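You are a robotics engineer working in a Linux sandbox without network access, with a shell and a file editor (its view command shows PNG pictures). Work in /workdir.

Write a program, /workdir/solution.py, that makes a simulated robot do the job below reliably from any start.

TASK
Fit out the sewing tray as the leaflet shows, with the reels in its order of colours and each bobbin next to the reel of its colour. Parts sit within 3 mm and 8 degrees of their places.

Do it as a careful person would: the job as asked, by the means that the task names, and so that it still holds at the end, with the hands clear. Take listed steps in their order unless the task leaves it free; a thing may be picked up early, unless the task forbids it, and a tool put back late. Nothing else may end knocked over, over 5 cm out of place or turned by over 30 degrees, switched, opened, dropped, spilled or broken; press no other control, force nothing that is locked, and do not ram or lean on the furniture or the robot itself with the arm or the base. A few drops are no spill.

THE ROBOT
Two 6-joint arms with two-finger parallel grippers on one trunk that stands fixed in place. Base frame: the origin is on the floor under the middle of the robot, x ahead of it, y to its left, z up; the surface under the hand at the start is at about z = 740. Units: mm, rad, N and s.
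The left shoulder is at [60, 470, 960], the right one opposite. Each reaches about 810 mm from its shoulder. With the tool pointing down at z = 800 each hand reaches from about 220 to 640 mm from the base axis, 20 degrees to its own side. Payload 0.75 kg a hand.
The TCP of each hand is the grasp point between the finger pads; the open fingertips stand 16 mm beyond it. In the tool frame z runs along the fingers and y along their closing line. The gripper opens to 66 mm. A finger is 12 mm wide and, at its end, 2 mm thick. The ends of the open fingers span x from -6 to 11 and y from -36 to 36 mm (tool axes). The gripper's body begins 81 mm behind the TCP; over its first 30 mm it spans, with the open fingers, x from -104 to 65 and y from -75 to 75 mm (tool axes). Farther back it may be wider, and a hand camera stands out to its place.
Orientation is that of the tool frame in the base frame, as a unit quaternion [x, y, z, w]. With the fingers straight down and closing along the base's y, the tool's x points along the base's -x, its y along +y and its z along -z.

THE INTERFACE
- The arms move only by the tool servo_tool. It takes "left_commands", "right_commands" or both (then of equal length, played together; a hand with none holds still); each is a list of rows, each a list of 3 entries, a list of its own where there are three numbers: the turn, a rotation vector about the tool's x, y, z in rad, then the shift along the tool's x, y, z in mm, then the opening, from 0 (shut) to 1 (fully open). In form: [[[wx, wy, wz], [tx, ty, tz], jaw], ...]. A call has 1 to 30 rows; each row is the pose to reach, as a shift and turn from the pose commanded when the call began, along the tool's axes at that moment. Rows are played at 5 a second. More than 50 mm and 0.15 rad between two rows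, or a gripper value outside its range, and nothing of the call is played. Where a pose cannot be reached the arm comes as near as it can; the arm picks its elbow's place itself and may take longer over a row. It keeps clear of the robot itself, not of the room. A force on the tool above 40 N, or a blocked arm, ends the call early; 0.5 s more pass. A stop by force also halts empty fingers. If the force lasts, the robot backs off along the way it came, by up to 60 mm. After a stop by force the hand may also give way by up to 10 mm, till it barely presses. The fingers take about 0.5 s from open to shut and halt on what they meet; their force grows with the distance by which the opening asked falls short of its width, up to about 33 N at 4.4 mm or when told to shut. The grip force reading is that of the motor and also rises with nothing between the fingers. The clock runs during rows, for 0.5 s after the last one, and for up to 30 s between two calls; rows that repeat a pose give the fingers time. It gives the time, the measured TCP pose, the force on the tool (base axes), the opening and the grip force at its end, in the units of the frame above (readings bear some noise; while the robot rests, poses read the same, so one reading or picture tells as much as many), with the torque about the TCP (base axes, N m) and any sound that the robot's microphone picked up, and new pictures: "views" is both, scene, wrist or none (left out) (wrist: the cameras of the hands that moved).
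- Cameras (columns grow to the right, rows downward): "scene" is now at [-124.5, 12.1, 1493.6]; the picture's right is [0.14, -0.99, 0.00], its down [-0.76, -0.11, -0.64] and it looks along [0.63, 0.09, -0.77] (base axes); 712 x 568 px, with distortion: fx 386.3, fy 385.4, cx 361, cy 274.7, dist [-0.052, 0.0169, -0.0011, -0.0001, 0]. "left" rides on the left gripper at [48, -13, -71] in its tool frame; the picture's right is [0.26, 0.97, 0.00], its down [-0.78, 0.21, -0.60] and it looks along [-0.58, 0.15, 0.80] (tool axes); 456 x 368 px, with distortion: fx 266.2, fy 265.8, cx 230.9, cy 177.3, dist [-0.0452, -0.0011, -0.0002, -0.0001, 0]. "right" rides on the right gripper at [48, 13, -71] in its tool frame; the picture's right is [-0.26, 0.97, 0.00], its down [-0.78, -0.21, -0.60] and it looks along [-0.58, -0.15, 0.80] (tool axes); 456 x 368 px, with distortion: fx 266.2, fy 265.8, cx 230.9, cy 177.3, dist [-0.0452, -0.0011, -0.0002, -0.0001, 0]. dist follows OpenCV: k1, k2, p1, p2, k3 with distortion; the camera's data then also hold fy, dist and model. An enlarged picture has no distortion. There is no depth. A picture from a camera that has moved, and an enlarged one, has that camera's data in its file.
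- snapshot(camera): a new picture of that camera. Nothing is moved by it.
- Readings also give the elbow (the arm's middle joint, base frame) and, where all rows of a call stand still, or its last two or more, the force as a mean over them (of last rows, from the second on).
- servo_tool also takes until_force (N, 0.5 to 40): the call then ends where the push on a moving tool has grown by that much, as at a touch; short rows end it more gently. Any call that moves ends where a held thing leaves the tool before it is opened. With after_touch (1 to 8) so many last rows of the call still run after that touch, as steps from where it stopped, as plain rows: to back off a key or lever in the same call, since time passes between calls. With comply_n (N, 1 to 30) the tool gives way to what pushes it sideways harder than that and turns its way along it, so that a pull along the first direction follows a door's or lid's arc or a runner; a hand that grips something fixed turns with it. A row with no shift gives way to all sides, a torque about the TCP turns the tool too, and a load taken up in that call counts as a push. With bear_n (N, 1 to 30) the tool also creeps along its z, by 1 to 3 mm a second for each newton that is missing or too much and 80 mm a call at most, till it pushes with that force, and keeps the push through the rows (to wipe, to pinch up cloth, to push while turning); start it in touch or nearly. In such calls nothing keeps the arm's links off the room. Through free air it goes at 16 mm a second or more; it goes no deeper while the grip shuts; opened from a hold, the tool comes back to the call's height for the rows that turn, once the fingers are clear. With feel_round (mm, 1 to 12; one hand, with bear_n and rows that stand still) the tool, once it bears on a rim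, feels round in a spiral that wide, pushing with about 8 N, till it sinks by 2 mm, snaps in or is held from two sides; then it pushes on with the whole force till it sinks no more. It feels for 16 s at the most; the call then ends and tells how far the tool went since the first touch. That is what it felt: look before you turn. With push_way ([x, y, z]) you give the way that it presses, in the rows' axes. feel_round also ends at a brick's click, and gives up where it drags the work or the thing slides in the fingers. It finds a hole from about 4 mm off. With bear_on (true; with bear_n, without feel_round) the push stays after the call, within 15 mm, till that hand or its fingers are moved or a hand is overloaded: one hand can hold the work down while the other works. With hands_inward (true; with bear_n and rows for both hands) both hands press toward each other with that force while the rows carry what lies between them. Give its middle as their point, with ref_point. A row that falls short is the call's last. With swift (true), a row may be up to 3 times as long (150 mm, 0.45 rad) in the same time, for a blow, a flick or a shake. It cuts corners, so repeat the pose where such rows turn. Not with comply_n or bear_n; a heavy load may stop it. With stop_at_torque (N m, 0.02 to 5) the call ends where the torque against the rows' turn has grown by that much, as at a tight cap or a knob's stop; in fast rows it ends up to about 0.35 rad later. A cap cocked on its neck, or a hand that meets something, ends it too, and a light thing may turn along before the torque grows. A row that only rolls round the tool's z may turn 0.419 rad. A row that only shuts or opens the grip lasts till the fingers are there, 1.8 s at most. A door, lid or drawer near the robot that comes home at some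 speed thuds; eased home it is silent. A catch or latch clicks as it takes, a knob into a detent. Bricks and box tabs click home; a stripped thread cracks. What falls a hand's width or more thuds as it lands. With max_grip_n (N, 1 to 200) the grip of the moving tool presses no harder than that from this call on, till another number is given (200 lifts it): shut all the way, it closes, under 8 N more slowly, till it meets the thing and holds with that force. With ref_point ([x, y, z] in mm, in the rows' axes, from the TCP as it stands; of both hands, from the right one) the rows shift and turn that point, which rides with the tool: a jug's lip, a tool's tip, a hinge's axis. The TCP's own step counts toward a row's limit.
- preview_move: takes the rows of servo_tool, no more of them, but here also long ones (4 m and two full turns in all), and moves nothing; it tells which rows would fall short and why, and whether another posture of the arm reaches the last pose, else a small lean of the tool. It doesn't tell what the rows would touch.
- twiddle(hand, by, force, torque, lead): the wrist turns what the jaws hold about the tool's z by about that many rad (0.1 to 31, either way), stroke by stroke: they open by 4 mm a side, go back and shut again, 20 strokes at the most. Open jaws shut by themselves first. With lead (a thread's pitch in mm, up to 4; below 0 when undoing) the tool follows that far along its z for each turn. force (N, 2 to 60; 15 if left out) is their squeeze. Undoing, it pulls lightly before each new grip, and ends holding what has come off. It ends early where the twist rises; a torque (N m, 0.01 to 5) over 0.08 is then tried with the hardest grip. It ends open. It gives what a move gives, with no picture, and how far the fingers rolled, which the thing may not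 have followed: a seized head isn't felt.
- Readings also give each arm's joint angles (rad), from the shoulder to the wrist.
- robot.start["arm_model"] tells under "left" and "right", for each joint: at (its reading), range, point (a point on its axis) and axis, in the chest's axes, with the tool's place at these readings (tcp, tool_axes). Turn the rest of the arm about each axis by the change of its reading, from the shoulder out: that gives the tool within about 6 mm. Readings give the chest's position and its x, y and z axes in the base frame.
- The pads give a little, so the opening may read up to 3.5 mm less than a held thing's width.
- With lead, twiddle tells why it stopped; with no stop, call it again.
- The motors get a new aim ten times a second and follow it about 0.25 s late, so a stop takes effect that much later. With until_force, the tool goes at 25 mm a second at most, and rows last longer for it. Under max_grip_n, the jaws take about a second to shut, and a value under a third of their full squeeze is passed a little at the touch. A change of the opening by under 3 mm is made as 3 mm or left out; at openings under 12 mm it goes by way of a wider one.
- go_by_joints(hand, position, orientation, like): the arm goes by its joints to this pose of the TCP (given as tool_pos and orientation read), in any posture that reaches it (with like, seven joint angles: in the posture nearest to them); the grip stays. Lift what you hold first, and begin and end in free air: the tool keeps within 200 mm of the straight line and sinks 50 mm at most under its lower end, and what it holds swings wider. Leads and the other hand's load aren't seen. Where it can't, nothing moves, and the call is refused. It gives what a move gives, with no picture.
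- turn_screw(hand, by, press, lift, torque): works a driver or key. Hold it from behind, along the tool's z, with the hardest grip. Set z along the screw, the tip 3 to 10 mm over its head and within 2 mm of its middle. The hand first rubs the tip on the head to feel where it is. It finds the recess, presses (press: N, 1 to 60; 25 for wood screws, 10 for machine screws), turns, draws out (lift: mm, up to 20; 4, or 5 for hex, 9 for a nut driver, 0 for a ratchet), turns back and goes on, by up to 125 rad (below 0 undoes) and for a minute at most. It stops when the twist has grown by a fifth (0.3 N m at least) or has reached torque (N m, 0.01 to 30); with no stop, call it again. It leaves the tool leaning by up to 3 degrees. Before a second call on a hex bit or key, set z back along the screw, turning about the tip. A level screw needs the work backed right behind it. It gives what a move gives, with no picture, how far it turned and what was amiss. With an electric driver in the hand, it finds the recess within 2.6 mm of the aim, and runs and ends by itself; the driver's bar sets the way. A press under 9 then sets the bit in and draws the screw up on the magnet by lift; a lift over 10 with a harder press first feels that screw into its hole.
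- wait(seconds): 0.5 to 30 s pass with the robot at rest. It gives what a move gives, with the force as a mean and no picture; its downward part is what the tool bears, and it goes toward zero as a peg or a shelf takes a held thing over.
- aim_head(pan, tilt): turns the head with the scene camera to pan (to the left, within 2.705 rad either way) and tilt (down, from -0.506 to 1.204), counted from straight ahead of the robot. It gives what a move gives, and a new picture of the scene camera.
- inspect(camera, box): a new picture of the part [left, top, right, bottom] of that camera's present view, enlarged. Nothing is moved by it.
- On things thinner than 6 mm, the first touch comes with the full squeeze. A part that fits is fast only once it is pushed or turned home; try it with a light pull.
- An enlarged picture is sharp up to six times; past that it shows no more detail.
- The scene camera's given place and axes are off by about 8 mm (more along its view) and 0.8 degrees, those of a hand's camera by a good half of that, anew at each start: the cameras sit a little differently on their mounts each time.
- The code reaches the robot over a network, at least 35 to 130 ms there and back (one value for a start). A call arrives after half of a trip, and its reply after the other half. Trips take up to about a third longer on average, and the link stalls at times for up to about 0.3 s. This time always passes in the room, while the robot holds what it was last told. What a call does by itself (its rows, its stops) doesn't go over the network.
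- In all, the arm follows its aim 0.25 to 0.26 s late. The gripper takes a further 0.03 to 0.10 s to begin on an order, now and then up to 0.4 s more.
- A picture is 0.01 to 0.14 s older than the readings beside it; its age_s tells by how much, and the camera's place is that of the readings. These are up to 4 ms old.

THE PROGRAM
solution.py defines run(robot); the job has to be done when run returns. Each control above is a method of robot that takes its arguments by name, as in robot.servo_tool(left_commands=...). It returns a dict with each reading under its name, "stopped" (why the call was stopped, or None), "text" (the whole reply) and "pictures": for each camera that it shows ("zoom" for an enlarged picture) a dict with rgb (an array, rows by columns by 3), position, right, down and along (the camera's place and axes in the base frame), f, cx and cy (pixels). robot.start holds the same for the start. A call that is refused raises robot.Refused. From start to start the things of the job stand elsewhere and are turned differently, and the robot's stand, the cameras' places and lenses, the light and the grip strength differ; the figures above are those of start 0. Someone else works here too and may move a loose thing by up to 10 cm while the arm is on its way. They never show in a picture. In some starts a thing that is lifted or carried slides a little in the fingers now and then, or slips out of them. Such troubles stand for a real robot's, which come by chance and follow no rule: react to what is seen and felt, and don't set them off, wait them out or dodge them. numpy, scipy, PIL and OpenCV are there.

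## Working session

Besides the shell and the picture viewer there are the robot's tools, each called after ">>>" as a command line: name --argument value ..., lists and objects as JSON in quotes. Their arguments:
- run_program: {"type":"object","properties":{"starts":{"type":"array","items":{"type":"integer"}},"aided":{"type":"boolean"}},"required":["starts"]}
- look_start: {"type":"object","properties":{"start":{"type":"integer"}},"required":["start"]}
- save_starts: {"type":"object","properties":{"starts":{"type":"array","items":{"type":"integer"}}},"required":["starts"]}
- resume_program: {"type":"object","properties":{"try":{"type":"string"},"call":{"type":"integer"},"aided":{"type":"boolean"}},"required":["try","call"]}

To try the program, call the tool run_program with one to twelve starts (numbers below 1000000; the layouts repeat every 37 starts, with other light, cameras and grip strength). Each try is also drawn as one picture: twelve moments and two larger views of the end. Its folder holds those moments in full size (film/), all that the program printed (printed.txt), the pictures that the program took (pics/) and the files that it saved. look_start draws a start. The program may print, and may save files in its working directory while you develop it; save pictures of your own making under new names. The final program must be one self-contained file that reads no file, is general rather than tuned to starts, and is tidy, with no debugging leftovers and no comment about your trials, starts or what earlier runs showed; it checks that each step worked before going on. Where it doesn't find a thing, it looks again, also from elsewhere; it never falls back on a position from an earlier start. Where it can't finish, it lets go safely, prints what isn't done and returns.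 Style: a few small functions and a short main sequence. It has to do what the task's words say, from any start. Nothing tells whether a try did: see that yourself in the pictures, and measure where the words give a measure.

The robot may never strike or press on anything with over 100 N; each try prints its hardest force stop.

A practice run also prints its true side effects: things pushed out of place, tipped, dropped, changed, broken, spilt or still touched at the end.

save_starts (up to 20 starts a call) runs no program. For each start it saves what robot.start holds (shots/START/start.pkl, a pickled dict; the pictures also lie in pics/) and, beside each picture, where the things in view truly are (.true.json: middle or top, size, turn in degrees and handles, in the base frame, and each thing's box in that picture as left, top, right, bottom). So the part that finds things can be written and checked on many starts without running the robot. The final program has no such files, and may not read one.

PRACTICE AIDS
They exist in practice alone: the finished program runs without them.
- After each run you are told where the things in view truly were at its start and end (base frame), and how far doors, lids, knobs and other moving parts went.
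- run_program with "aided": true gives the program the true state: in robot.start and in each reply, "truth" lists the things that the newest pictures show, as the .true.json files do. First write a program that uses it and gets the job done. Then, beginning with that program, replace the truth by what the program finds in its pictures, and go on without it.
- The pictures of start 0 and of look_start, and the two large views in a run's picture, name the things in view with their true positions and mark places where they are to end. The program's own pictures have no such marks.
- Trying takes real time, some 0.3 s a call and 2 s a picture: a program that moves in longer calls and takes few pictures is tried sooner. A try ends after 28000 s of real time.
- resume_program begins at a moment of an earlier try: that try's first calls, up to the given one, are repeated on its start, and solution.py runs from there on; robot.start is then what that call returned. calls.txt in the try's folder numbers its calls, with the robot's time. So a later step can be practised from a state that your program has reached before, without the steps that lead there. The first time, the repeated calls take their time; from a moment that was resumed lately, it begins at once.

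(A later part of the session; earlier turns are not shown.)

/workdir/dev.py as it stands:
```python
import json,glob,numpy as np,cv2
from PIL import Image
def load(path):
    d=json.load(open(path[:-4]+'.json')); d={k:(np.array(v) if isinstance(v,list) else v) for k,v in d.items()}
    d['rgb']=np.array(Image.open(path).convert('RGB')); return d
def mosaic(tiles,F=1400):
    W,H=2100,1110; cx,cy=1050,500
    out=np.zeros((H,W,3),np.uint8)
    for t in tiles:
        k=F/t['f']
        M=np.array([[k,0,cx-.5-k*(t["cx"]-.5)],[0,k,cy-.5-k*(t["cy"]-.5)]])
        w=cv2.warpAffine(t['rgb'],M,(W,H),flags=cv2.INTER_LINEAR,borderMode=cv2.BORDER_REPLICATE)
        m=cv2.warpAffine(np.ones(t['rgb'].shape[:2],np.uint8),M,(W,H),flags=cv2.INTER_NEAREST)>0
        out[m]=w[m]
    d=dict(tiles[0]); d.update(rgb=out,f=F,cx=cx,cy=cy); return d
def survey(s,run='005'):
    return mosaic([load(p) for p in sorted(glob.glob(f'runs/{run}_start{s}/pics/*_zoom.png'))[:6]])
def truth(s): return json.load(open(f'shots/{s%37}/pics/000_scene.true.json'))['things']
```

```bash
cd /workdir && cat src/30_vision.py; cat exp/trace.py; sed -n '/def engage/,/def hover/p' old/src_c5/80_handling.py; ls runs | tail -12
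```

```text
# ---------------------------------------------------------------- fitting models to pictures

class View:
    """A picture without distortion, and the pose of the camera that took it."""

    def __init__(self, picture, at=None):
        self.pose = camera_pose(picture) if at is None else at
        self.show(picture)

    def show(self, picture):
        self.f, self.middle = float(picture['f']), np.array([picture['cx'], picture['cy']]) - 0.5
        self.rgb = np.asarray(picture['rgb'], np.float32)
        self.size = np.array(self.rgb.shape[1::-1])
        if picture.get('dist') is not None:
            self.rgb = self.undistorted(picture)
        self.gain, self.kept = np.ones(3), {}

    def undistorted(self, picture):
        (cx, cy), f = self.middle, self.f
        lens = np.array([[f, 0, cx], [0, picture.get('fy', f), cy], [0, 0, 1]])
        ideal = np.array([[f, 0, cx], [0, f, cy], [0, 0, 1]])
        maps = cv2.initUndistortRectifyMap(lens, np.array(picture['dist'], float), None, ideal,
                                           tuple(map(int, self.size)), cv2.CV_32FC1)
        return cv2.remap(self.rgb, *maps, cv2.INTER_CUBIC, borderMode=cv2.BORDER_REPLICATE)

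    def project(self, points):
        p = apply(inverse(self.pose), points)
        return self.middle + self.f * p[..., :2] / np.maximum(p[..., 2:], 1)

    def rays(self, pixels):
        flat = (np.asarray(pixels, float) - self.middle) / self.f
        return unit(np.concatenate([flat, np.ones_like(flat[..., :1])], -1)) @ self.pose[:3, :3].T

    def on_level(self, pixels, z):
        rays = self.rays(pixels)
        return self.pose[:3, 3] + rays * (z - self.pose[2, 3]) / rays[..., 2:]

    def shows(self, pixels, margin=3):
        return np.all((pixels > margin) & (pixels < self.size - 1 - margin), axis=-1)

    def softened(self, blur):
        """The blurred picture and its tones."""
        key = blur, *self.gain
        if key not in self.kept:
            soft = cv2.GaussianBlur(self.rgb, (0, 0), blur)
            self.kept[key] = soft, tones(soft / self.gain.astype(np.float32))

    def expects(self, colours):
        """The tones that these colours have in the picture."""
        return tones(np.minimum(colours, 255 / self.gain))


def tones(rgb):
    """Colour relative to the table's, with little weight on brightness."""
    level = np.log((np.maximum(rgb, 0) + 14) / (COLOURS['table'] + 14).astype(np.float32))
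    return (level - 0.2 * (level[..., :1] + level[..., 1:2] + level[..., 2:])).astype(np.float32)


def camera_pose(picture):
    axes = np.array([picture['right'], picture['down'], picture['along']], float).T
    return pose(picture['position'], Rotation.from_matrix(axes).as_rotvec())


def sample(image, pixels):
    """The image's values at an n x m array of pixels."""
    return cv2.remap(image, pixels.astype(np.float32), None, cv2.INTER_LINEAR, borderMode=cv2.BORDER_CONSTANT)


def cast(view, pixels, bodies):
    """What the model shows at these pixels: depth, colour, and which body (-1 for the table)."""
    eye, rays = view.pose[:3, 3], view.rays(pixels)
    depth = np.where(rays[:, 2] < -0.01, (TABLE - 0.3 - eye[2]) / np.minimum(rays[:, 2], -0.01), 1e5)
    colour, rise = np.tile(COLOURS['table'], (len(rays), 1)), np.ones(len(rays))
    which = np.full(len(rays), -1)
    for i, body in enumerate(bodies):
        local_eye, local = apply(inverse(body.pose), eye), rays @ body.pose[:3, :3]
        near = rays_near(body.low, body.high, local_eye, local)
        for solid in body.solids if len(near) else ():
            some = near[rays_near(solid.low, solid.high, local_eye, local[near])]
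            if len(some):
                t, normals, _ = solid.hit(local_eye, local[some])
                first = t < depth[some]
                some = some[first]
                depth[some], which[some], colour[some] = t[first], i, COLOURS[solid.colour]
                rise[some] = normals[first] @ body.pose[2, :3]
    return depth, colour * (0.6 + 0.4 * rise.clip(-0.3, 1))[:, None], which


@dataclass
class Edges:
    """Points on the visible edges of some bodies, each in the frame of its body."""
    owner: np.ndarray
    points: np.ndarray
    tangents: np.ndarray
    change: np.ndarray = None
    tone: np.ndarray = None
    weight: np.ndarray = None

    def only(self, keep):
        return Edges(*(None if a is None else a[keep] for a in vars(self).values()))

    def placed(self, view, bodies):
        """The points in the base frame, their pixels, and the edges' normals in the picture."""
        poses = np.array([body.pose for body in bodies])[self.owner]
        world = np.einsum('nij,nj->ni', poses[:, :3, :3], self.points) + poses[:, :3, 3]
        pixels = view.project(world)
        along = unit(view.project(world + 0.1 * np.einsum('nij,nj->ni', poses[:, :3, :3], self.tangents)) - pixels)
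        return world, pixels, along[:, ::-1] * (1, -1)


def visible_edges(view, bodies, scene, spacing=7.0):
    """The edges of the bodies that the scene leaves in sight, with the change of colour across them."""
    eye, parts = view.pose[:3, 3], []
    for i, body in enumerate(bodies):
        step = spacing * max(norm(body.centre() - eye), 60) / view.f
        local_eye = apply(inverse(body.pose), eye)
        parts += [(np.full(len(p), i), p, t) for s in body.solids for p, t in s.edges(local_eye, step)]
    edges = Edges(*map(np.concatenate, zip(*parts)))
    world, pixels, _ = edges.placed(view, bodies)
    edges = edges.only(view.shows(pixels) & ((world - eye) @ view.pose[:3, 2] > 20))
    world, pixels, _ = edges.placed(view, bodies)
    edges = edges.only(cast(view, pixels, scene)[0] > norm(world - eye, axis=1) - 0.8)
    world, pixels, normals = edges.placed(view, bodies)
    sides = pixels + np.array([-2.4, -0.4, 0.4, 2.4])[:, None, None] * normals
    depth, colour, which = cast(view, sides.reshape(-1, 2), scene)
    depth, tone, which = depth.reshape(4, -1), view.expects(colour).reshape(4, -1, 3), which.reshape(4, -1)
    edges.change, edges.tone = tone[2] - tone[1], (tone[2] + tone[1]) / 2
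    strength = norm(edges.change, axis=1)
    clutter = norm(tone[0] - tone[1], axis=1) + norm(tone[3] - tone[2], axis=1)
    edges.weight = (strength / (0.12 + strength + 2 * clutter)) ** 2
    own = np.array([scene.index(body) for body in bodies])[edges.owner]
    foreign = ((which != own) & (depth < norm(world - eye, axis=1) - 6)).any(0)
    return edges.only((strength > 0.1) & ~foreign & (which[1:3] == own).any(0))


def dot(a, b):
    return np.einsum('...i,...i->...', a, b)


def likeness(view, edges, pixels, normals, blur):
    """How well the colours on both sides of n x m pixels agree with those of each edge, from 0 to 1."""
    before, after = (sample(view.softened(blur)[1], pixels + k * (0.8 + blur) * normals[:, None]) for k in (-1, 1))
    change, expected, tone = after - before, edges.change[:, None], edges.tone[:, None]
    along, off = np.maximum(dot(change, expected), 0), (before + after) / 2 - tone
    size, slack = dot(expected, expected), 0.15 + 0.3 * dot(tone, tone)
    return along ** 2 / (size * dot(change, change) + 1e-9) * np.tanh(4 * along / size) / (1 + (dot(off, off) / slack) ** 2)


def best_shift(view, edges, bodies, radius):
    """The shift of the whole model in the picture that fits best, and its score."""
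    step = max(1.0, radius / 14)
    line = np.arange(-radius, radius + 0.1, step)
    shifts = np.stack(np.meshgrid(line, line), -1).reshape(-1, 2)
    edges = edges.only(slice(None, None, max(1, len(edges.owner) // 200)))
    _, pixels, normals = edges.placed(view, bodies)
    found = likeness(view, edges, pixels[:, None] + shifts, normals, round(0.8 * step))
    scores = edges.weight @ found / edges.weight.sum()
    scores *= 1 - 0.1 * (norm(shifts, axis=1) / radius) ** 2
    return shifts[scores.argmax()], scores.max()


def search(view, bodies, scene, radius, nudges=(np.zeros(6),), mover=None, slide=False):
    """Tries nudges of the camera (or of a mover) with every shift in the picture, and takes the best."""
    edges, mover = visible_edges(view, bodies, scene), mover or view
    if len(edges.owner) < 8:
        return 0.0
    first, found = mover.pose, []
    for nudge in nudges:
        mover.pose = stepped(first, nudge)
        found.append((*best_shift(view, edges, bodies, radius), mover.pose))
    shift, score, mover.pose = max(found, key=lambda f: f[1])
    depth = np.median((edges.placed(view, bodies)[0] - view.pose[:3, 3]) @ view.pose[:3, 2])
    if mover is not view:
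        mover.pose = pose(view.pose[:3, :2] @ shift * depth / view.f) @ mover.pose
    elif slide:
        view.pose = view.pose @ pose(np.r_[-shift * depth / view.f, 0])
    else:
        view.pose = view.pose @ pose(turn=np.r_[shift[1], -shift[0], 0] / view.f)
    return score


def best_pose(view, body, scene, poses, blur=1.5):
    """The one of many nearby poses at which the body's edges fit the picture best."""
    edges = visible_edges(view, [body], scene)
    if len(edges.owner) < 8:
        return body.pose
    edges = edges.only(slice(None, None, max(1, len(edges.owner) // 80)))
    pixels = view.project(np.einsum('kij,nj->nki', poses[:, :3, :3], edges.points) + poses[:, :3, 3])
    return poses[(edges.weight @ likeness(view, edges, pixels, edges.placed(view, [body])[2], blur)).argmax()]


def edge_offsets(view, edges, pixels, normals, radius):
    """How far along its normal each edge lies in the picture, and how clearly."""
    line = np.arange(-np.ceil(radius) - 1.5, np.ceil(radius) + 2)
    across = pixels[:, None] + line[:, None] * normals[:, None]
    slope = norm(np.diff(sample(view.softened(0.7)[0], across), axis=1), axis=2)
    before, here, after = slope[:, :-2], slope[:, 1:-1], slope[:, 2:]
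    places = line[1:-2] + 0.5
    clear = likeness(view, edges, pixels[:, None] + places[:, None] * normals[:, None], normals, 0.7)
    clear *= (here >= before) & (here > after)
    at = np.arange(len(slope)), (clear * here ** 0.3 * np.exp(-0.6 * (places / radius) ** 2)).argmax(1)
    between = 0.5 * (before[at] - after[at]) / np.minimum(before[at] - 2 * here[at] + after[at], -1e-9)
    return places[at[1]] + between.clip(-1, 1), (3 * clear[at] - 0.3).clip(0, 1)


def edge_jacobian(view, edges, bodies, world, normals):
    """How each edge moves along its normal with the twists of the camera and of the bodies."""
    p = apply(inverse(view.pose), world)
    slope = np.c_[normals, -(normals * p[:, :2]).sum(1) / p[:, 2]] * (view.f / p[:, 2:])
    rows = np.zeros((len(p), len(bodies) + 1, 6))
    rows[:, 0] = -np.c_[slope, np.cross(p, slope)]
    axes = np.array([body.pose[:3, :3] for body in bodies])[edges.owner]
    local = np.einsum('ni,nij->nj', slope @ view.pose[:3, :3].T, axes)
    rows[np.arange(len(p)), edges.owner + 1] = np.c_[local, np.cross(edges.points, local)]
    return rows.reshape(len(p), -1)


def stiffness(shift, turn):
    """The inverse covariance of a twist from its spreads; a spread of 0 holds it fast."""
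    spreads = np.r_[np.broadcast_to(shift, 3), np.broadcast_to(turn, 3)]
    return np.diag(1 / np.maximum(spreads, [1e-3] * 3 + [1e-5] * 3) ** 2)


FAST = stiffness(0, 0)


@dataclass
class Fit:
    """For each body the share of its edges that were found and their number; what is known of the camera."""
    support: np.ndarray
    count: np.ndarray
    camera: np.ndarray
    knowledge: list


def fit(view, bodies, scene, priors, radii=(8, 4, 2.5), means=None, spacing=7.0):
    """Moves the camera and the bodies till their edges lie on the picture's; priors lists the camera first."""
    movers = [view] + bodies
    means = means or [mover.pose.copy() for mover in movers]
    prior = np.zeros((6 * len(movers),) * 2)
    for i, block in enumerate(priors):
        prior[6 * i:6 * i + 6, 6 * i:6 * i + 6] = block
    for radius in radii:
        edges = visible_edges(view, bodies, scene, spacing)
        if len(edges.owner) < 4:
            return Fit(np.zeros(len(bodies)), np.zeros(len(bodies)), priors[0], priors[1:])
        for scale in (0.5 * radius, 0.3 * radius, 0.22 * radius):
            world, pixels, normals = edges.placed(view, bodies)
            offsets, clear = edge_offsets(view, edges, pixels, normals, radius)
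            rows = edge_jacobian(view, edges, bodies, world, normals)
            drift = np.concatenate([twist(inverse(m) @ mover.pose) for m, mover in zip(means, movers)])
            step = np.zeros(len(drift))
            for widening in (2, 1.4, 1, 1):
                weights = edges.weight * clear / (1 + ((offsets - rows @ step) / (scale * widening)) ** 2) ** 2
                weighted = rows.T * weights / (0.5 + scale) ** 2
                knowledge = weighted @ rows + prior
                step = np.linalg.solve(knowledge, weighted @ offsets - prior @ drift)
            for mover, at in zip(movers, [stepped(m.pose, s) for m, s in zip(movers, step.reshape(-1, 6))]):
                mover.pose = at
    agree = edges.weight * clear * (np.abs(offsets - rows @ step) < 1.2)
    count = np.bincount(edges.owner, edges.weight, len(bodies))
    spread = np.linalg.inv(knowledge)
    blocks = [np.linalg.inv(spread[i:i + 6, i:i + 6]) for i in range(0, len(spread), 6)]
    return Fit(np.bincount(edges.owner, agree, len(bodies)) / (count + 1e-9), count, blocks[0], blocks[1:])


def presence(view, body, scene):
    """From -1 to 1, how much better the picture's colours fit the scene with this body than without it."""
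    pixels = view.project(body.corners())
    pixels = np.stack(np.meshgrid(*np.linspace(pixels.min(0), pixels.max(0), 60).T), -1).reshape(-1, 2)
    _, there, which = cast(view, pixels, scene)
    own = (which == scene.index(body)) & view.shows(pixels)
    if own.sum() < 12:
        return 0.0
    seen = sample(view.softened(0.7)[1], pixels[None, own])[0]
    there, gone = view.expects(there[own]), view.expects(cast(view, pixels[own], [b for b in scene if b is not body])[1])
    return (norm(seen - gone, axis=1) - norm(seen - there, axis=1)).sum() / (norm(there - gone, axis=1).sum() + 10)


def match_gain(view, scene):
    """Takes the picture's brightness and colour cast from the model's surfaces."""
    grid = np.stack(np.meshgrid(*(np.linspace(0.05, 0.95, 24) * n for n in view.size)), -1)
    depth, colour, _ = cast(view, grid.reshape(-1, 2), scene)
    lit = (colour.max(1) > 60) & (depth < np.percentile(depth, 75))
    view.gain = np.median(sample(view.rgb, grid).reshape(-1, 3)[lit] / colour[lit], axis=0).clip(0.2, 3)


import pickle, time, os, traceback
np.set_printoptions(precision=2, suppress=True, linewidth=220)
class TR:
    n=0; calls=0; t0=time.time(); out=open('trace.txt','w'); table=None; hands=[]; stop=None; truth=None; merits=[]
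def tr(*a):
    print('[%d %ds]'%(TR.calls,time.time()-TR.t0),*a,file=TR.out,flush=True)
def fmt(t): return ' '.join('%.1f'%x for x in t[:3])+' | '+' '.join('%.0f'%(1000*x) for x in t[3:])
def _state(hand,table):
    pic=dict(hand.picture); pic['rgb']=cv2.imencode('.png',pic['rgb'])[1]
    return dict(side=hand.side,pic=pic,view=hand.view.pose,mount=hand.mount,q=hand.q,aim=hand.aim,width=hand.width,errors=hand.errors.copy(),spread=hand.spread.copy(),
                poses=[b.pose for b in table.bodies],names=[b.name for b in table.bodies],held=hand.held and table.bodies.index(hand.held),taken=getattr(hand,'taken',None),
                carriers=[table.bodies.index(b.carrier) if isinstance(b.carrier,Body) else None for b in table.bodies],truth=TR.truth)
def _wrap(owner,name):
    def deco(g):
        f=getattr(owner,name) if not isinstance(owner,dict) else owner[name]
        h=lambda *a,**k:g(f,*a,**k)
        owner.__setitem__(name,h) if isinstance(owner,dict) else setattr(owner,name,h)
    return deco
@_wrap(Hand,'look')
def _(f,self,table,*a,**k):
    self.expose(table); TR.n+=1; before=self.tool(); s0=_state(self,table); r=f(self,table,*a,**k); s1=_state(self,table); del s1['pic']
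    pickle.dump((s0,s1),open('look%03d.pkl'%TR.n,'wb'))
    tr('  look',TR.n,self.side[0],'corr',fmt(twist(inverse(before)@self.tool())),' '.join('%s:%.2f'%(b.name[:3]+b.name.split()[-1][0],s) for b,s in r.items())); return r
@_wrap(Hand,'look_at_held')
def _(f,self,table,*a,**k):
    r=f(self,table,*a,**k); pad=self.tool()@pose(PAD)
    tr('  held %.2f'%r,fmt(twist(inverse(pad)@self.held.pose@inverse(self.view.pose@self.taken)@pad))); return r
@_wrap(globals(),'reach')
def _(f,hand,table,target,*a,**k):
    c=TR.calls; f(hand,table,target,*a,**k); tr('  reach',TR.calls-c,'miss %.1f'%hand.miss(target),fmt(np.r_[apply(hand.tool(),PAD)-apply(target,PAD),twist(inverse(target)@hand.tool())[3:]]),'run-in',TR.runin,'w',hand.width)
@_wrap(globals(),'descent_to')
def _(f,hand,table,tool):
    d=f(hand,table,tool); TR.runin=round(hand.tool(d[0])[2,3]-tool[2,3]); return d
@_wrap(Landing,'look')
def _(f,self):
    r=f(self); h=self.hand; tr('    LAND',self.part.name,'h %.1f'%self.height(),'err',fmt(twist(inverse(self.pose())@self.part.pose)),'F',np.round(h.reply[h.side+'_wrist_force'],1),'w',h.width); return r
@_wrap(globals(),'release')
def _(f,l):
    try: f(l)
    finally: tr('    RELEASED',l.part.name,fmt(twist(inverse(l.pose())@l.part.pose)),l.part.seated())
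@_wrap(Finder,'merit')
def _(f,self,body,*a):
    m=f(self,body,*a); TR.merits.append('%s:%.2f'%(body.name[:3]+body.name.split()[-1][0],m)); return m
@_wrap(globals(),'presence')
def _(f,view,body,scene):
    m=f(view,body,scene); TR.merits.append('%s:p%.2f'%(body.name[:3]+body.name.split()[-1][0],m))
    if view.f<400: tr('  presence %.2f'%m,body.name)
    return m
@_wrap(Table,'update')
def _(f,self,view,*a,**k):
    TR.merits=[]; before=[b.pose for b in self.bodies]; pickle.dump(_bodies(self),open('before%03d.pkl'%TR.n,'wb')); f(self,view,*a,**k); tr('UPDATE',' '.join(TR.merits))
    for b,at in zip(self.bodies,before):
        if norm(b.pose-at)>1.5 and not b.carrier: tr('   moved',b.name,fmt(twist(at)),'->',fmt(twist(b.pose)),'LOST' if b.lost else '')
def _bodies(table):
    return dict(poses=[b.pose for b in table.bodies],names=[b.name for b in table.bodies],carriers=[table.bodies.index(b.carrier) if isinstance(b.carrier,Body) else None for b in table.bodies],lost=[b.lost for b in table.bodies],camera=table.head_error)
@_wrap(globals(),'plan')
def _(f,hands,table,part,*a,**k):
    if TR.stop and TR.stop(part): raise SystemExit
    t0=time.time(); L=f(hands,table,part,*a,**k); tr('PLAN',part.name,L[0].side,'tilt %.0f'%np.degrees(np.arctan2(-L[1][2,0],-L[1][2,2])),'cost %.1f'%(time.time()-t0),'grip',apply(L[1],PAD),'from',part.pose[:3,3],'' if L[2] is None else 'VIA %s'%L[2][:2,3]); return L
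@_wrap(Trouble,'__init__')
def _(f,self,*a):
    f(self,*a); tr('TROUBLE',*a)
class Spy:
    def __init__(s,robot): s.r=robot; s.start=robot.start; s.Refused=robot.Refused; s.log=[]
    def __getattr__(s,name):
        def call(**k):
            TR.calls+=1; r=getattr(s.r,name)(**k)
            s.log.append((name,k,{a:b for a,b in r.items() if a not in('pictures',)}))
            if 'truth' in r: TR.truth=r['truth']
            if r.get('stopped'): tr('STOPPED',name,r['stopped'],'|',r['text'][:300].replace('\n',' '))
            if 'sound' in r: tr('SOUND',r['sound'])
            return r
        return call
@_wrap(globals(),'panorama')
def _(f,*a,**k):
    v=f(*a,**k); TR.n+=1; cv2.imwrite('survey%03d.jpg'%TR.n,v.rgb[...,::-1].clip(0,255).astype(np.uint8),[cv2.IMWRITE_JPEG_QUALITY,96]); pickle.dump((v.f,v.middle,v.pose),open('survey%03d.pkl'%TR.n,'wb')); tr('survey',TR.n); return v
_run=run
def run(robot):
    spy=Spy(robot)
    try: _run(spy)
    except SystemExit: pass
    except Exception: tr(traceback.format_exc()); print(traceback.format_exc()[-300:])
    pickle.dump(spy.log,open('calls.pkl','wb')); tr('END')
    def engage(self):
        """Brings a close-fitting part into the mouth of its seat, sliding it round on the rim where it catches."""
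        hand, depth = self.hand, self.entry - 6
        reach(hand, self.table, self.tool(self.entry + 3), 0.8)
        shift, height = np.zeros(3), self.entry - 1.5
        for radius in (0, 0.8, 1.5):
            tool = pose(shift) @ self.tool()
            circle = [pose((radius * np.cos(a), radius * np.sin(a), depth)) @ tool for a in np.arange(8) * np.pi / 4]
            hand.follow([*hand.plumb(tool, height, depth), *hand.postures(circle + [raised(tool, depth)])[:9 * bool(radius)]])
            self.look()
            if self.height() < self.entry - 3.5:
                hand.slacken()
                return True
            if np.ptp(self.heights()) > 4:
                break
            shift, height = shift + (self.pose() - self.part.pose)[:3, 3] * (1, 1, 0), depth
        return False

    def hover(self):
017_start6
017_start7
017_start8
018_start0
019_start0
019_start11
019_start12
019_start14
019_start21
019_start3
019_start33
019_start6
```

```bash
cd /workdir && cat lk.py tt.py core.py; grep -h "LAND.*divider\|PLAN.*divider\|TROUBLE" runs/017_start0/trace.txt | cut -c1-150 | head -50
```

```text
"""lk.py RUN n1 n2 ... : overlays of saved looks (n = after, -n = before, rn = raw)"""
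from core import *
import sys
def restore(run,n,after=True):
    s0,s1=pickle.load(open(f'/workdir/runs/{run}/look{n:03d}.pkl','rb')); s=s1 if after else s0
    pic=dict(s0['pic']); pic['rgb']=cv2.imdecode(pic['rgb'],1)
    T=Table.__new__(Table); T.tray,T.rack,T.leaflet=Body('tray',tray_solids()),Body('rack',rack_solids()),Body('leaflet',leaflet_solids()); T.tape=Body('tape',[box((-10,10),(-500,500),(0,0.05),'tape')])
    T.parts=sum(make_steps(T.tray,THREADS),[])
    T.bodies=[T.tray,T.rack,T.leaflet,T.tape]+T.parts; pool=list(T.bodies); B=[]
    for name,at in zip(s['names'],s['poses']):
        b=next(b for b in pool if b.name==name); pool.remove(b); b.pose=at; B.append(b)
    for b,c in zip(B,s['carriers']):
        if c is not None: b.ride(B[c])
    h=Hand.__new__(Hand); h.side,h.q,h.width,h.errors,h.spread,h.mount,h.picture,h.taken=s['side'],s['q'],s['width'],s['errors'].copy(),s['spread'].copy(),s['mount'],pic,s['taken']
    h.view=View(pic,s['view']); h.fingers=[Body('finger',finger_solids(k),np.eye(4)) for k in(-1,1)]; h.show_fingers(); h.held=None
    if s['held']: h.held=B[s['held']]; h.held.ride(h.view)
    return h,T
if __name__=='__main__':
    ims=[]
    for a in sys.argv[2:]:
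        h,T=restore(sys.argv[1],abs(int(a.strip('r'))),a[0]!='-'); sc=h.expose(T)
        im=overlay(h.view,[b for b in sc if b not in(T.tape,T.leaflet)],sc,2) if a[0]!='r' else cv2.resize((h.view.rgb/h.view.gain.mean()*1.15).clip(0,255).astype(np.uint8),None,fx=2,fy=2,interpolation=cv2.INTER_CUBIC)
        cv2.putText(im,a,(5,25),0,0.9,(255,255,0),2); ims.append(im)
    n=len(ims); sheet(ims,2 if n<=4 else 3,size=(800,650) if n<=2 else (700,565) if n<=4 else (600,485))
"""tt.py RUN name from to : true pose of a thing relative to the tray at each look"""
from core import *
import sys
run,name,a,b=sys.argv[1],sys.argv[2],int(sys.argv[3]),int(sys.argv[4])
for n in range(a,b+1):
    try: s0,s1=pickle.load(open(f'runs/{run}/look{n:03d}.pkl','rb'))
    except FileNotFoundError: continue
    tr=[t for t in s0['truth'] if t['name']=='sewing tray']
    if not tr: print(n,'no tray'); continue
    T=upright(*tr[0]['centre'][:2],740,np.radians(tr[0]['yaw']))
    o=[(apply(inverse(T),t['centre']).round(1),round(t['yaw']-tr[0]['yaw'],1),t.get('tilt')) for t in s0['truth'] if name in t['name']]
    o=[x for x in o if abs(x[0][1])<75]
    print(n,tr[0]['centre'],tr[0]['yaw'],*o)
import glob as _g
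for _f in sorted(_g.glob('/workdir/src/[0-8]*.py')): exec(compile(open(_f).read(),_f,'exec'))
from dev import *
import pickle,time
np.set_printoptions(precision=2,suppress=True,linewidth=200)
def overlay(view,bodies,scene,k=2,crop=None,edges=None):
    im=cv2.resize((view.rgb/view.gain.mean()*1.15).clip(0,255).astype(np.uint8),None,fx=k,fy=k,interpolation=cv2.INTER_CUBIC)
    e=visible_edges(view,bodies,scene,4); w,px,n=e.placed(view,bodies)
    if len(px):
        off,cl=edge_offsets(view,e,px,n,2.5)
        for p,o,c in zip(px,off,cl):
            cv2.circle(im,tuple(((p*k+(k-1)/2)*16).round().astype(int)),14,(0,255,0) if c>0.5 and abs(o)<1 else (255,0,255),-1,cv2.LINE_AA,4)
    if crop=='auto' and len(px):
        a=(px.min(0)*k-25).clip(0).astype(int); b=(px.max(0)*k+25).astype(int); im=im[a[1]:b[1],a[0]:b[0]]
    return im
def sheet(ims,cols,path='v/a.png',size=None):
    if size:
        ims=[cv2.resize(i,None,fx=min(size[0]/i.shape[1],size[1]/i.shape[0]),fy=min(size[0]/i.shape[1],size[1]/i.shape[0]),interpolation=cv2.INTER_AREA) for i in ims]
    h=max(i.shape[0] for i in ims); w=max(i.shape[1] for i in ims); rows=-(-len(ims)//cols)
    W=np.zeros((rows*h,cols*w,3),np.uint8)
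    for n,i in enumerate(ims): W[n//cols*h:n//cols*h+i.shape[0],n%cols*w:n%cols*w+i.shape[1]]=i
    Image.fromarray(W).save('/workdir/'+path)
def shift_camera(view,shift):
    view.pose=stepped(view.pose,np.r_[0,0,0,shift[1]/view.f,-shift[0]/view.f,0])
[30 81s] PLAN long divider left tilt -10 cost 1.3 grip [-0.   -0.   17.48] from [362.94  73.87 745.  ] 
[44 100s]     LAND long divider h 73.7 err 0.3 3.2 73.5 | 9 1 6 F [-6.   4.2  0.3] w 3.9
[46 103s]     LAND long divider h 37.2 err -0.8 -1.1 35.9 | -4 9 2 F [ 2.5 -1.4  1.3] w 3.9
[51 112s]     LAND long divider h 20.7 err 0.7 1.1 19.9 | 1 -5 2 F [-1.1  0.3  3. ] w 3.9
[53 116s]     LAND long divider h 18.0 err -0.1 0.3 17.9 | 5 1 0 F [ 3.4 -3.4  0.1] w 3.9
[55 118s]     LAND long divider h 0.1 err 0.1 0.4 0.0 | 6 -0 -1 F [ 1.6 -1.   1.5] w 3.9
[59 122s] PLAN short divider left tilt -10 cost 1.2 grip [-19.    -0.    18.48] from [323.4   68.59 745.  ] 
[73 145s]     LAND short divider h 73.6 err 1.2 -1.3 73.4 | -3 -3 5 F [-3.8  3.3  1. ] w 3.9
[75 148s]     LAND short divider h 36.6 err 0.6 0.6 36.5 | 4 2 6 F [ 1.4 -1.   1.8] w 3.9
[80 156s]     LAND short divider h 19.7 err 0.1 0.2 19.7 | 0 0 -0 F [-1.5 -0.1  5.8] w 3.9
[82 158s]     LAND short divider h 7.4 err -0.7 -1.1 6.9 | -12 -7 -7 F [-4.4  3.  12.5] w 3.9
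[84 161s]     LAND short divider h 42.8 err 2.1 -1.6 34.5 | -8 -136 -13 F [-0.4  1.5 -4.1] w 3.9
[89 169s]     LAND short divider h 18.9 err -0.1 0.3 18.5 | 1 -7 -3 F [-0.6 -1.6  3.4] w 3.9
[91 172s]     LAND short divider h 6.5 err -0.8 -0.7 5.7 | -1 -14 -9 F [-2.5  1.8 12.9] w 3.9
[93 175s]     LAND short divider h 10.2 err -1.5 -2.8 7.9 | -3 -36 -1 F [-9.9  8.6  9.1] w 3.9
[95 178s]     LAND short divider h 34.4 err -0.2 -1.7 32.1 | -1 -39 -11 F [ 0.3 -0.9 -1.9] w 3.9
[100 186s]     LAND short divider h 19.3 err -0.6 0.7 19.2 | -5 -2 -6 F [ 1.1 -2.   4. ] w 3.9
[102 189s]     LAND short divider h 18.4 err 0.7 -0.5 11.1 | -6 -120 -17 F [-2.9  3.1 18.2] w 3.9
[104 192s]     LAND short divider h 43.5 err 2.7 -1.4 36.0 | -4 -122 -19 F [-1.2 -0.7 -3.2] w 3.9
[109 201s]     LAND short divider h 15.8 err -1.2 1.0 15.2 | -3 -11 -10 F [ 6.  -7.2  2.8] w 3.9
[111 204s]     LAND short divider h 18.8 err -0.6 0.1 11.2 | -2 -126 -12 F [-2.8  2.3 19.1] w 3.9
[113 206s]     LAND short divider h 43.7 err 0.2 -0.5 36.0 | -2 -125 -15 F [-0.5  0.  -3.3] w 3.9
[118 215s]     LAND short divider h 14.7 err -1.5 1.1 14.3 | 6 -6 -23 F [-3.6  2.4 -2.2] w 3.9
[120 218s]     LAND short divider h 16.6 err 3.0 -0.7 12.0 | -2 -75 -13 F [-9.7 10.1 11.8] w 3.9
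[122 221s]     LAND short divider h 43.8 err 5.7 -1.6 38.4 | -8 -89 -17 F [ 4.7 -4.3 -0.3] w 3.9
[122 221s] TROUBLE it does not go in
[137 249s]     LAND short divider h 82.9 err -3.6 4.5 82.4 | 17 8 5 F [-4.5  5.9  0.1] w 3.9
[140 254s]     LAND short divider h 37.8 err -0.8 -0.4 37.6 | 2 4 -2 F [0.9 0.4 1.3] w 3.9
[144 261s]     LAND short divider h 19.2 err 0.2 0.3 19.2 | 3 -0 -2 F [ 1.9 -1.9  3.6] w 3.9
[146 263s]     LAND short divider h 20.9 err 3.6 1.2 12.6 | 16 -137 -18 F [-3.7  4.  15. ] w 3.9
[148 266s]     LAND short divider h 46.0 err 2.3 2.2 37.7 | 13 -138 -15 F [-1.3  0.9 -2.3] w 3.9
[153 276s]     LAND short divider h 19.6 err -0.3 1.6 19.6 | 6 0 -5 F [ 0.3 -1.6  4.6] w 3.9
[155 279s]     LAND short divider h 18.7 err 1.0 1.8 15.5 | 12 -52 -14 F [-11.9  10.1  18.8] w 3.9
[157 282s]     LAND short divider h 27.7 err 3.5 0.0 23.4 | -0 -71 -14 F [-0.8  1.1 -6.3] w 3.9
[160 288s]     LAND short divider h 18.4 err 0.6 1.2 17.9 | -8 -8 -13 F [-2.4  0.9  4.2] w 3.9
[162 292s]     LAND short divider h 19.6 err 4.4 1.1 12.8 | -9 -112 -20 F [-11.2  10.4  15.2] w 3.9
[164 296s]     LAND short divider h 43.6 err 4.8 2.4 37.1 | -10 -107 -21 F [ 2.7 -2.5 -1.8] w 3.9
[167 301s]     LAND short divider h 29.8 err -4.5 0.1 21.8 | -5 131 -4 F [-3.8  2.5  9.9] w 3.9
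[169 304s]     LAND short divider h 42.0 err -3.7 0.1 34.8 | -3 118 -9 F [ 0.2  1.9 -3. ] w 3.9
[174 316s]     LAND short divider h 30.0 err -4.2 -0.9 22.7 | -15 118 5 F [-3.2  2.9  9.7] w 3.9
[176 319s]     LAND short divider h 43.3 err -4.3 0.4 36.4 | -15 113 2 F [ 2.7 -4.3 -2.7] w 3.9
[176 319s] TROUBLE it does not go in
[190 346s]     LAND short divider h 85.1 err 1.7 1.4 84.5 | 9 -11 9 F [-0.3  1.9  1. ] w 3.9
[192 350s]     LAND short divider h 15.3 err -0.7 0.0 15.1 | 0 -3 1 F [-0.1 -1.3  1.9] w 3.9
[195 355s]     LAND short divider h 3.8 err -0.2 0.5 3.0 | 4 13 18 F [ 0.2 -2.9  6.5] w 3.9
[197 357s]     LAND short divider h 10.9 err -0.9 1.4 2.8 | -3 133 -1 F [-1.6 -2.3  7.7] w 3.9
[199 360s]     LAND short divider h 22.5 err -0.0 1.7 14.9 | -1 125 -7 F [ 3.1 -3.1 -3.1] w 3.9
[202 366s]     LAND short divider h 7.1 err 0.6 1.0 3.1 | 3 66 15 F [ 0.1 -2.4  7.4] w 3.9
[204 369s]     LAND short divider h 6.7 err -0.7 -0.1 1.4 | -5 87 2 F [ 0.5 -2.  16.3] w 3.9
[206 373s]     LAND short divider h 3.3 err 0.9 -0.6 3.2 | 0 2 2 F [ 0.3 -3.2  6.8] w 3.9
```

```bash
cd /workdir && export OMP_NUM_THREADS=1 && grep -n "look\|LAND\|held" runs/017_start0/trace.txt | sed -n '/^[0-9]*:\[7[35] /,/^[0-9]*:\[95 /p' | cut -c1-130 | head -40; python3 - <<'E'
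import pickle
s0,s1=pickle.load(open('/workdir/runs/017_start0/look025.pkl','rb'))
print([t for t in s0['truth'] if 'divider' in t['name']][:2])
E
```

```text
44:[73 145s]   look 23 l corr -0.3 -0.8 1.3 | 0 -3 2 trat:0.68 racr:0.79 lond:0.87 thit:0.84
45:[73 145s]   held 0.78 0.2 0.3 -0.1 | 6 2 -1
46:[73 145s]     LAND short divider h 73.6 err 1.2 -1.3 73.4 | -3 -3 5 F [-3.8  3.3  1. ] w 3.9
48:[75 147s]   look 24 l corr 0.2 -0.1 0.5 | -0 -0 1 trat:0.65 racr:0.84 lond:0.82 thit:0.77
49:[75 148s]   held 0.70 0.1 0.3 -0.1 | 7 2 -0
50:[75 148s]     LAND short divider h 36.6 err 0.6 0.6 36.5 | 4 2 6 F [ 1.4 -1.   1.8] w 3.9
52:[80 156s]   look 25 l corr -0.2 -0.1 0.5 | -0 2 -0 trat:0.67 racr:0.78 lond:0.88
53:[80 156s]   held 0.72 0.0 0.3 -0.2 | 8 1 -1
54:[80 156s]     LAND short divider h 19.7 err 0.1 0.2 19.7 | 0 0 -0 F [-1.5 -0.1  5.8] w 3.9
55:[82 158s]   look 26 l corr -1.1 -1.0 -0.1 | -1 -0 2 trat:0.69 racr:1.00 lond:0.95
56:[82 158s]   held 0.42 0.0 0.2 -0.1 | 1 1 3
57:[82 158s]     LAND short divider h 7.4 err -0.7 -1.1 6.9 | -12 -7 -7 F [-4.4  3.  12.5] w 3.9
58:[84 161s]   look 27 l corr -0.8 -0.7 -0.2 | 0 -2 3 trat:0.65 racr:0.85 lond:0.83
59:[84 161s]   held 0.72 0.0 0.0 -0.0 | -0 -0 0
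60:[84 161s]     LAND short divider h 42.8 err 2.1 -1.6 34.5 | -8 -136 -13 F [-0.4  1.5 -4.1] w 3.9
62:[89 169s]   look 28 l corr -0.5 -1.0 0.9 | -1 3 3 trat:0.74 racr:0.80 lond:0.87
63:[89 169s]   held 0.72 -0.0 -0.0 -0.0 | 2 0 -2
64:[89 169s]     LAND short divider h 18.9 err -0.1 0.3 18.5 | 1 -7 -3 F [-0.6 -1.6  3.4] w 3.9
65:[91 172s]   look 29 l corr -0.7 -0.6 0.0 | -1 1 1 trat:0.81 racr:0.67 lond:0.93
66:[91 172s]   held 0.74 0.0 0.0 -0.1 | 4 3 4
67:[91 172s]     LAND short divider h 6.5 err -0.8 -0.7 5.7 | -1 -14 -9 F [-2.5  1.8 12.9] w 3.9
68:[93 175s]   look 30 l corr -2.2 -0.2 -0.3 | -1 1 1 trat:0.27 racr:0.80 lond:0.89
69:[93 175s]   held 0.78 0.0 0.0 -0.0 | -0 0 -0
70:[93 175s]     LAND short divider h 10.2 err -1.5 -2.8 7.9 | -3 -36 -1 F [-9.9  8.6  9.1] w 3.9
71:[95 178s]   look 31 l corr -1.5 -2.6 0.0 | 3 -2 5 trat:0.47 racr:0.75 lond:0.80
[{'name': 'long divider', 'centre': [481.0, 100.0, 760.0], 'size': [297.0, 5.0, 24.0], 'yaw': -91.0, 'tilt': 0, 'foot_top_z': [748.0, 772.0]}, {'name': 'short divider', 'centre': [284.0, 59.0, 757.0], 'size': [122.0, 5.0, 24.0], 'yaw': -84.0, 'tilt': 0, 'foot_top_z': [745.0, 769.0]}]
```

```bash
cd /workdir && export OMP_NUM_THREADS=1 && python3 lk.py 017_start0 r25 r26 r27 r29 && python3 tt.py 017_start0 short 24 31
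```

```text
24 [480.0, 100.0, 761.0] -91.0 (array([26. ,  1.5, 59. ]), 90.0, 0)
25 [480.0, 100.0, 761.0] -91.0 (array([27. ,  1.5, 42. ]), 90.0, 1)
26 [482.0, 99.0, 761.0] -91.0 (array([27. , -0.5, 33. ]), 90.0, 9)
27 [482.0, 99.0, 761.0] -91.0 (array([29. ,  0.5, 57. ]), 90.0, 9)
28 [482.0, 99.0, 761.0] -91.0 (array([27. ,  0.5, 41. ]), 90.0, 2)
29 [482.0, 99.0, 761.0] -91.0 (array([28. ,  0.5, 29. ]), 90.0, 5)
30 [485.0, 96.0, 761.0] -90.0 (array([28.,  0., 29.]), 90.0, 5)
31 [486.0, 95.0, 761.0] -90.0 (array([29.,  1., 53.]), 90.0, 6)
```

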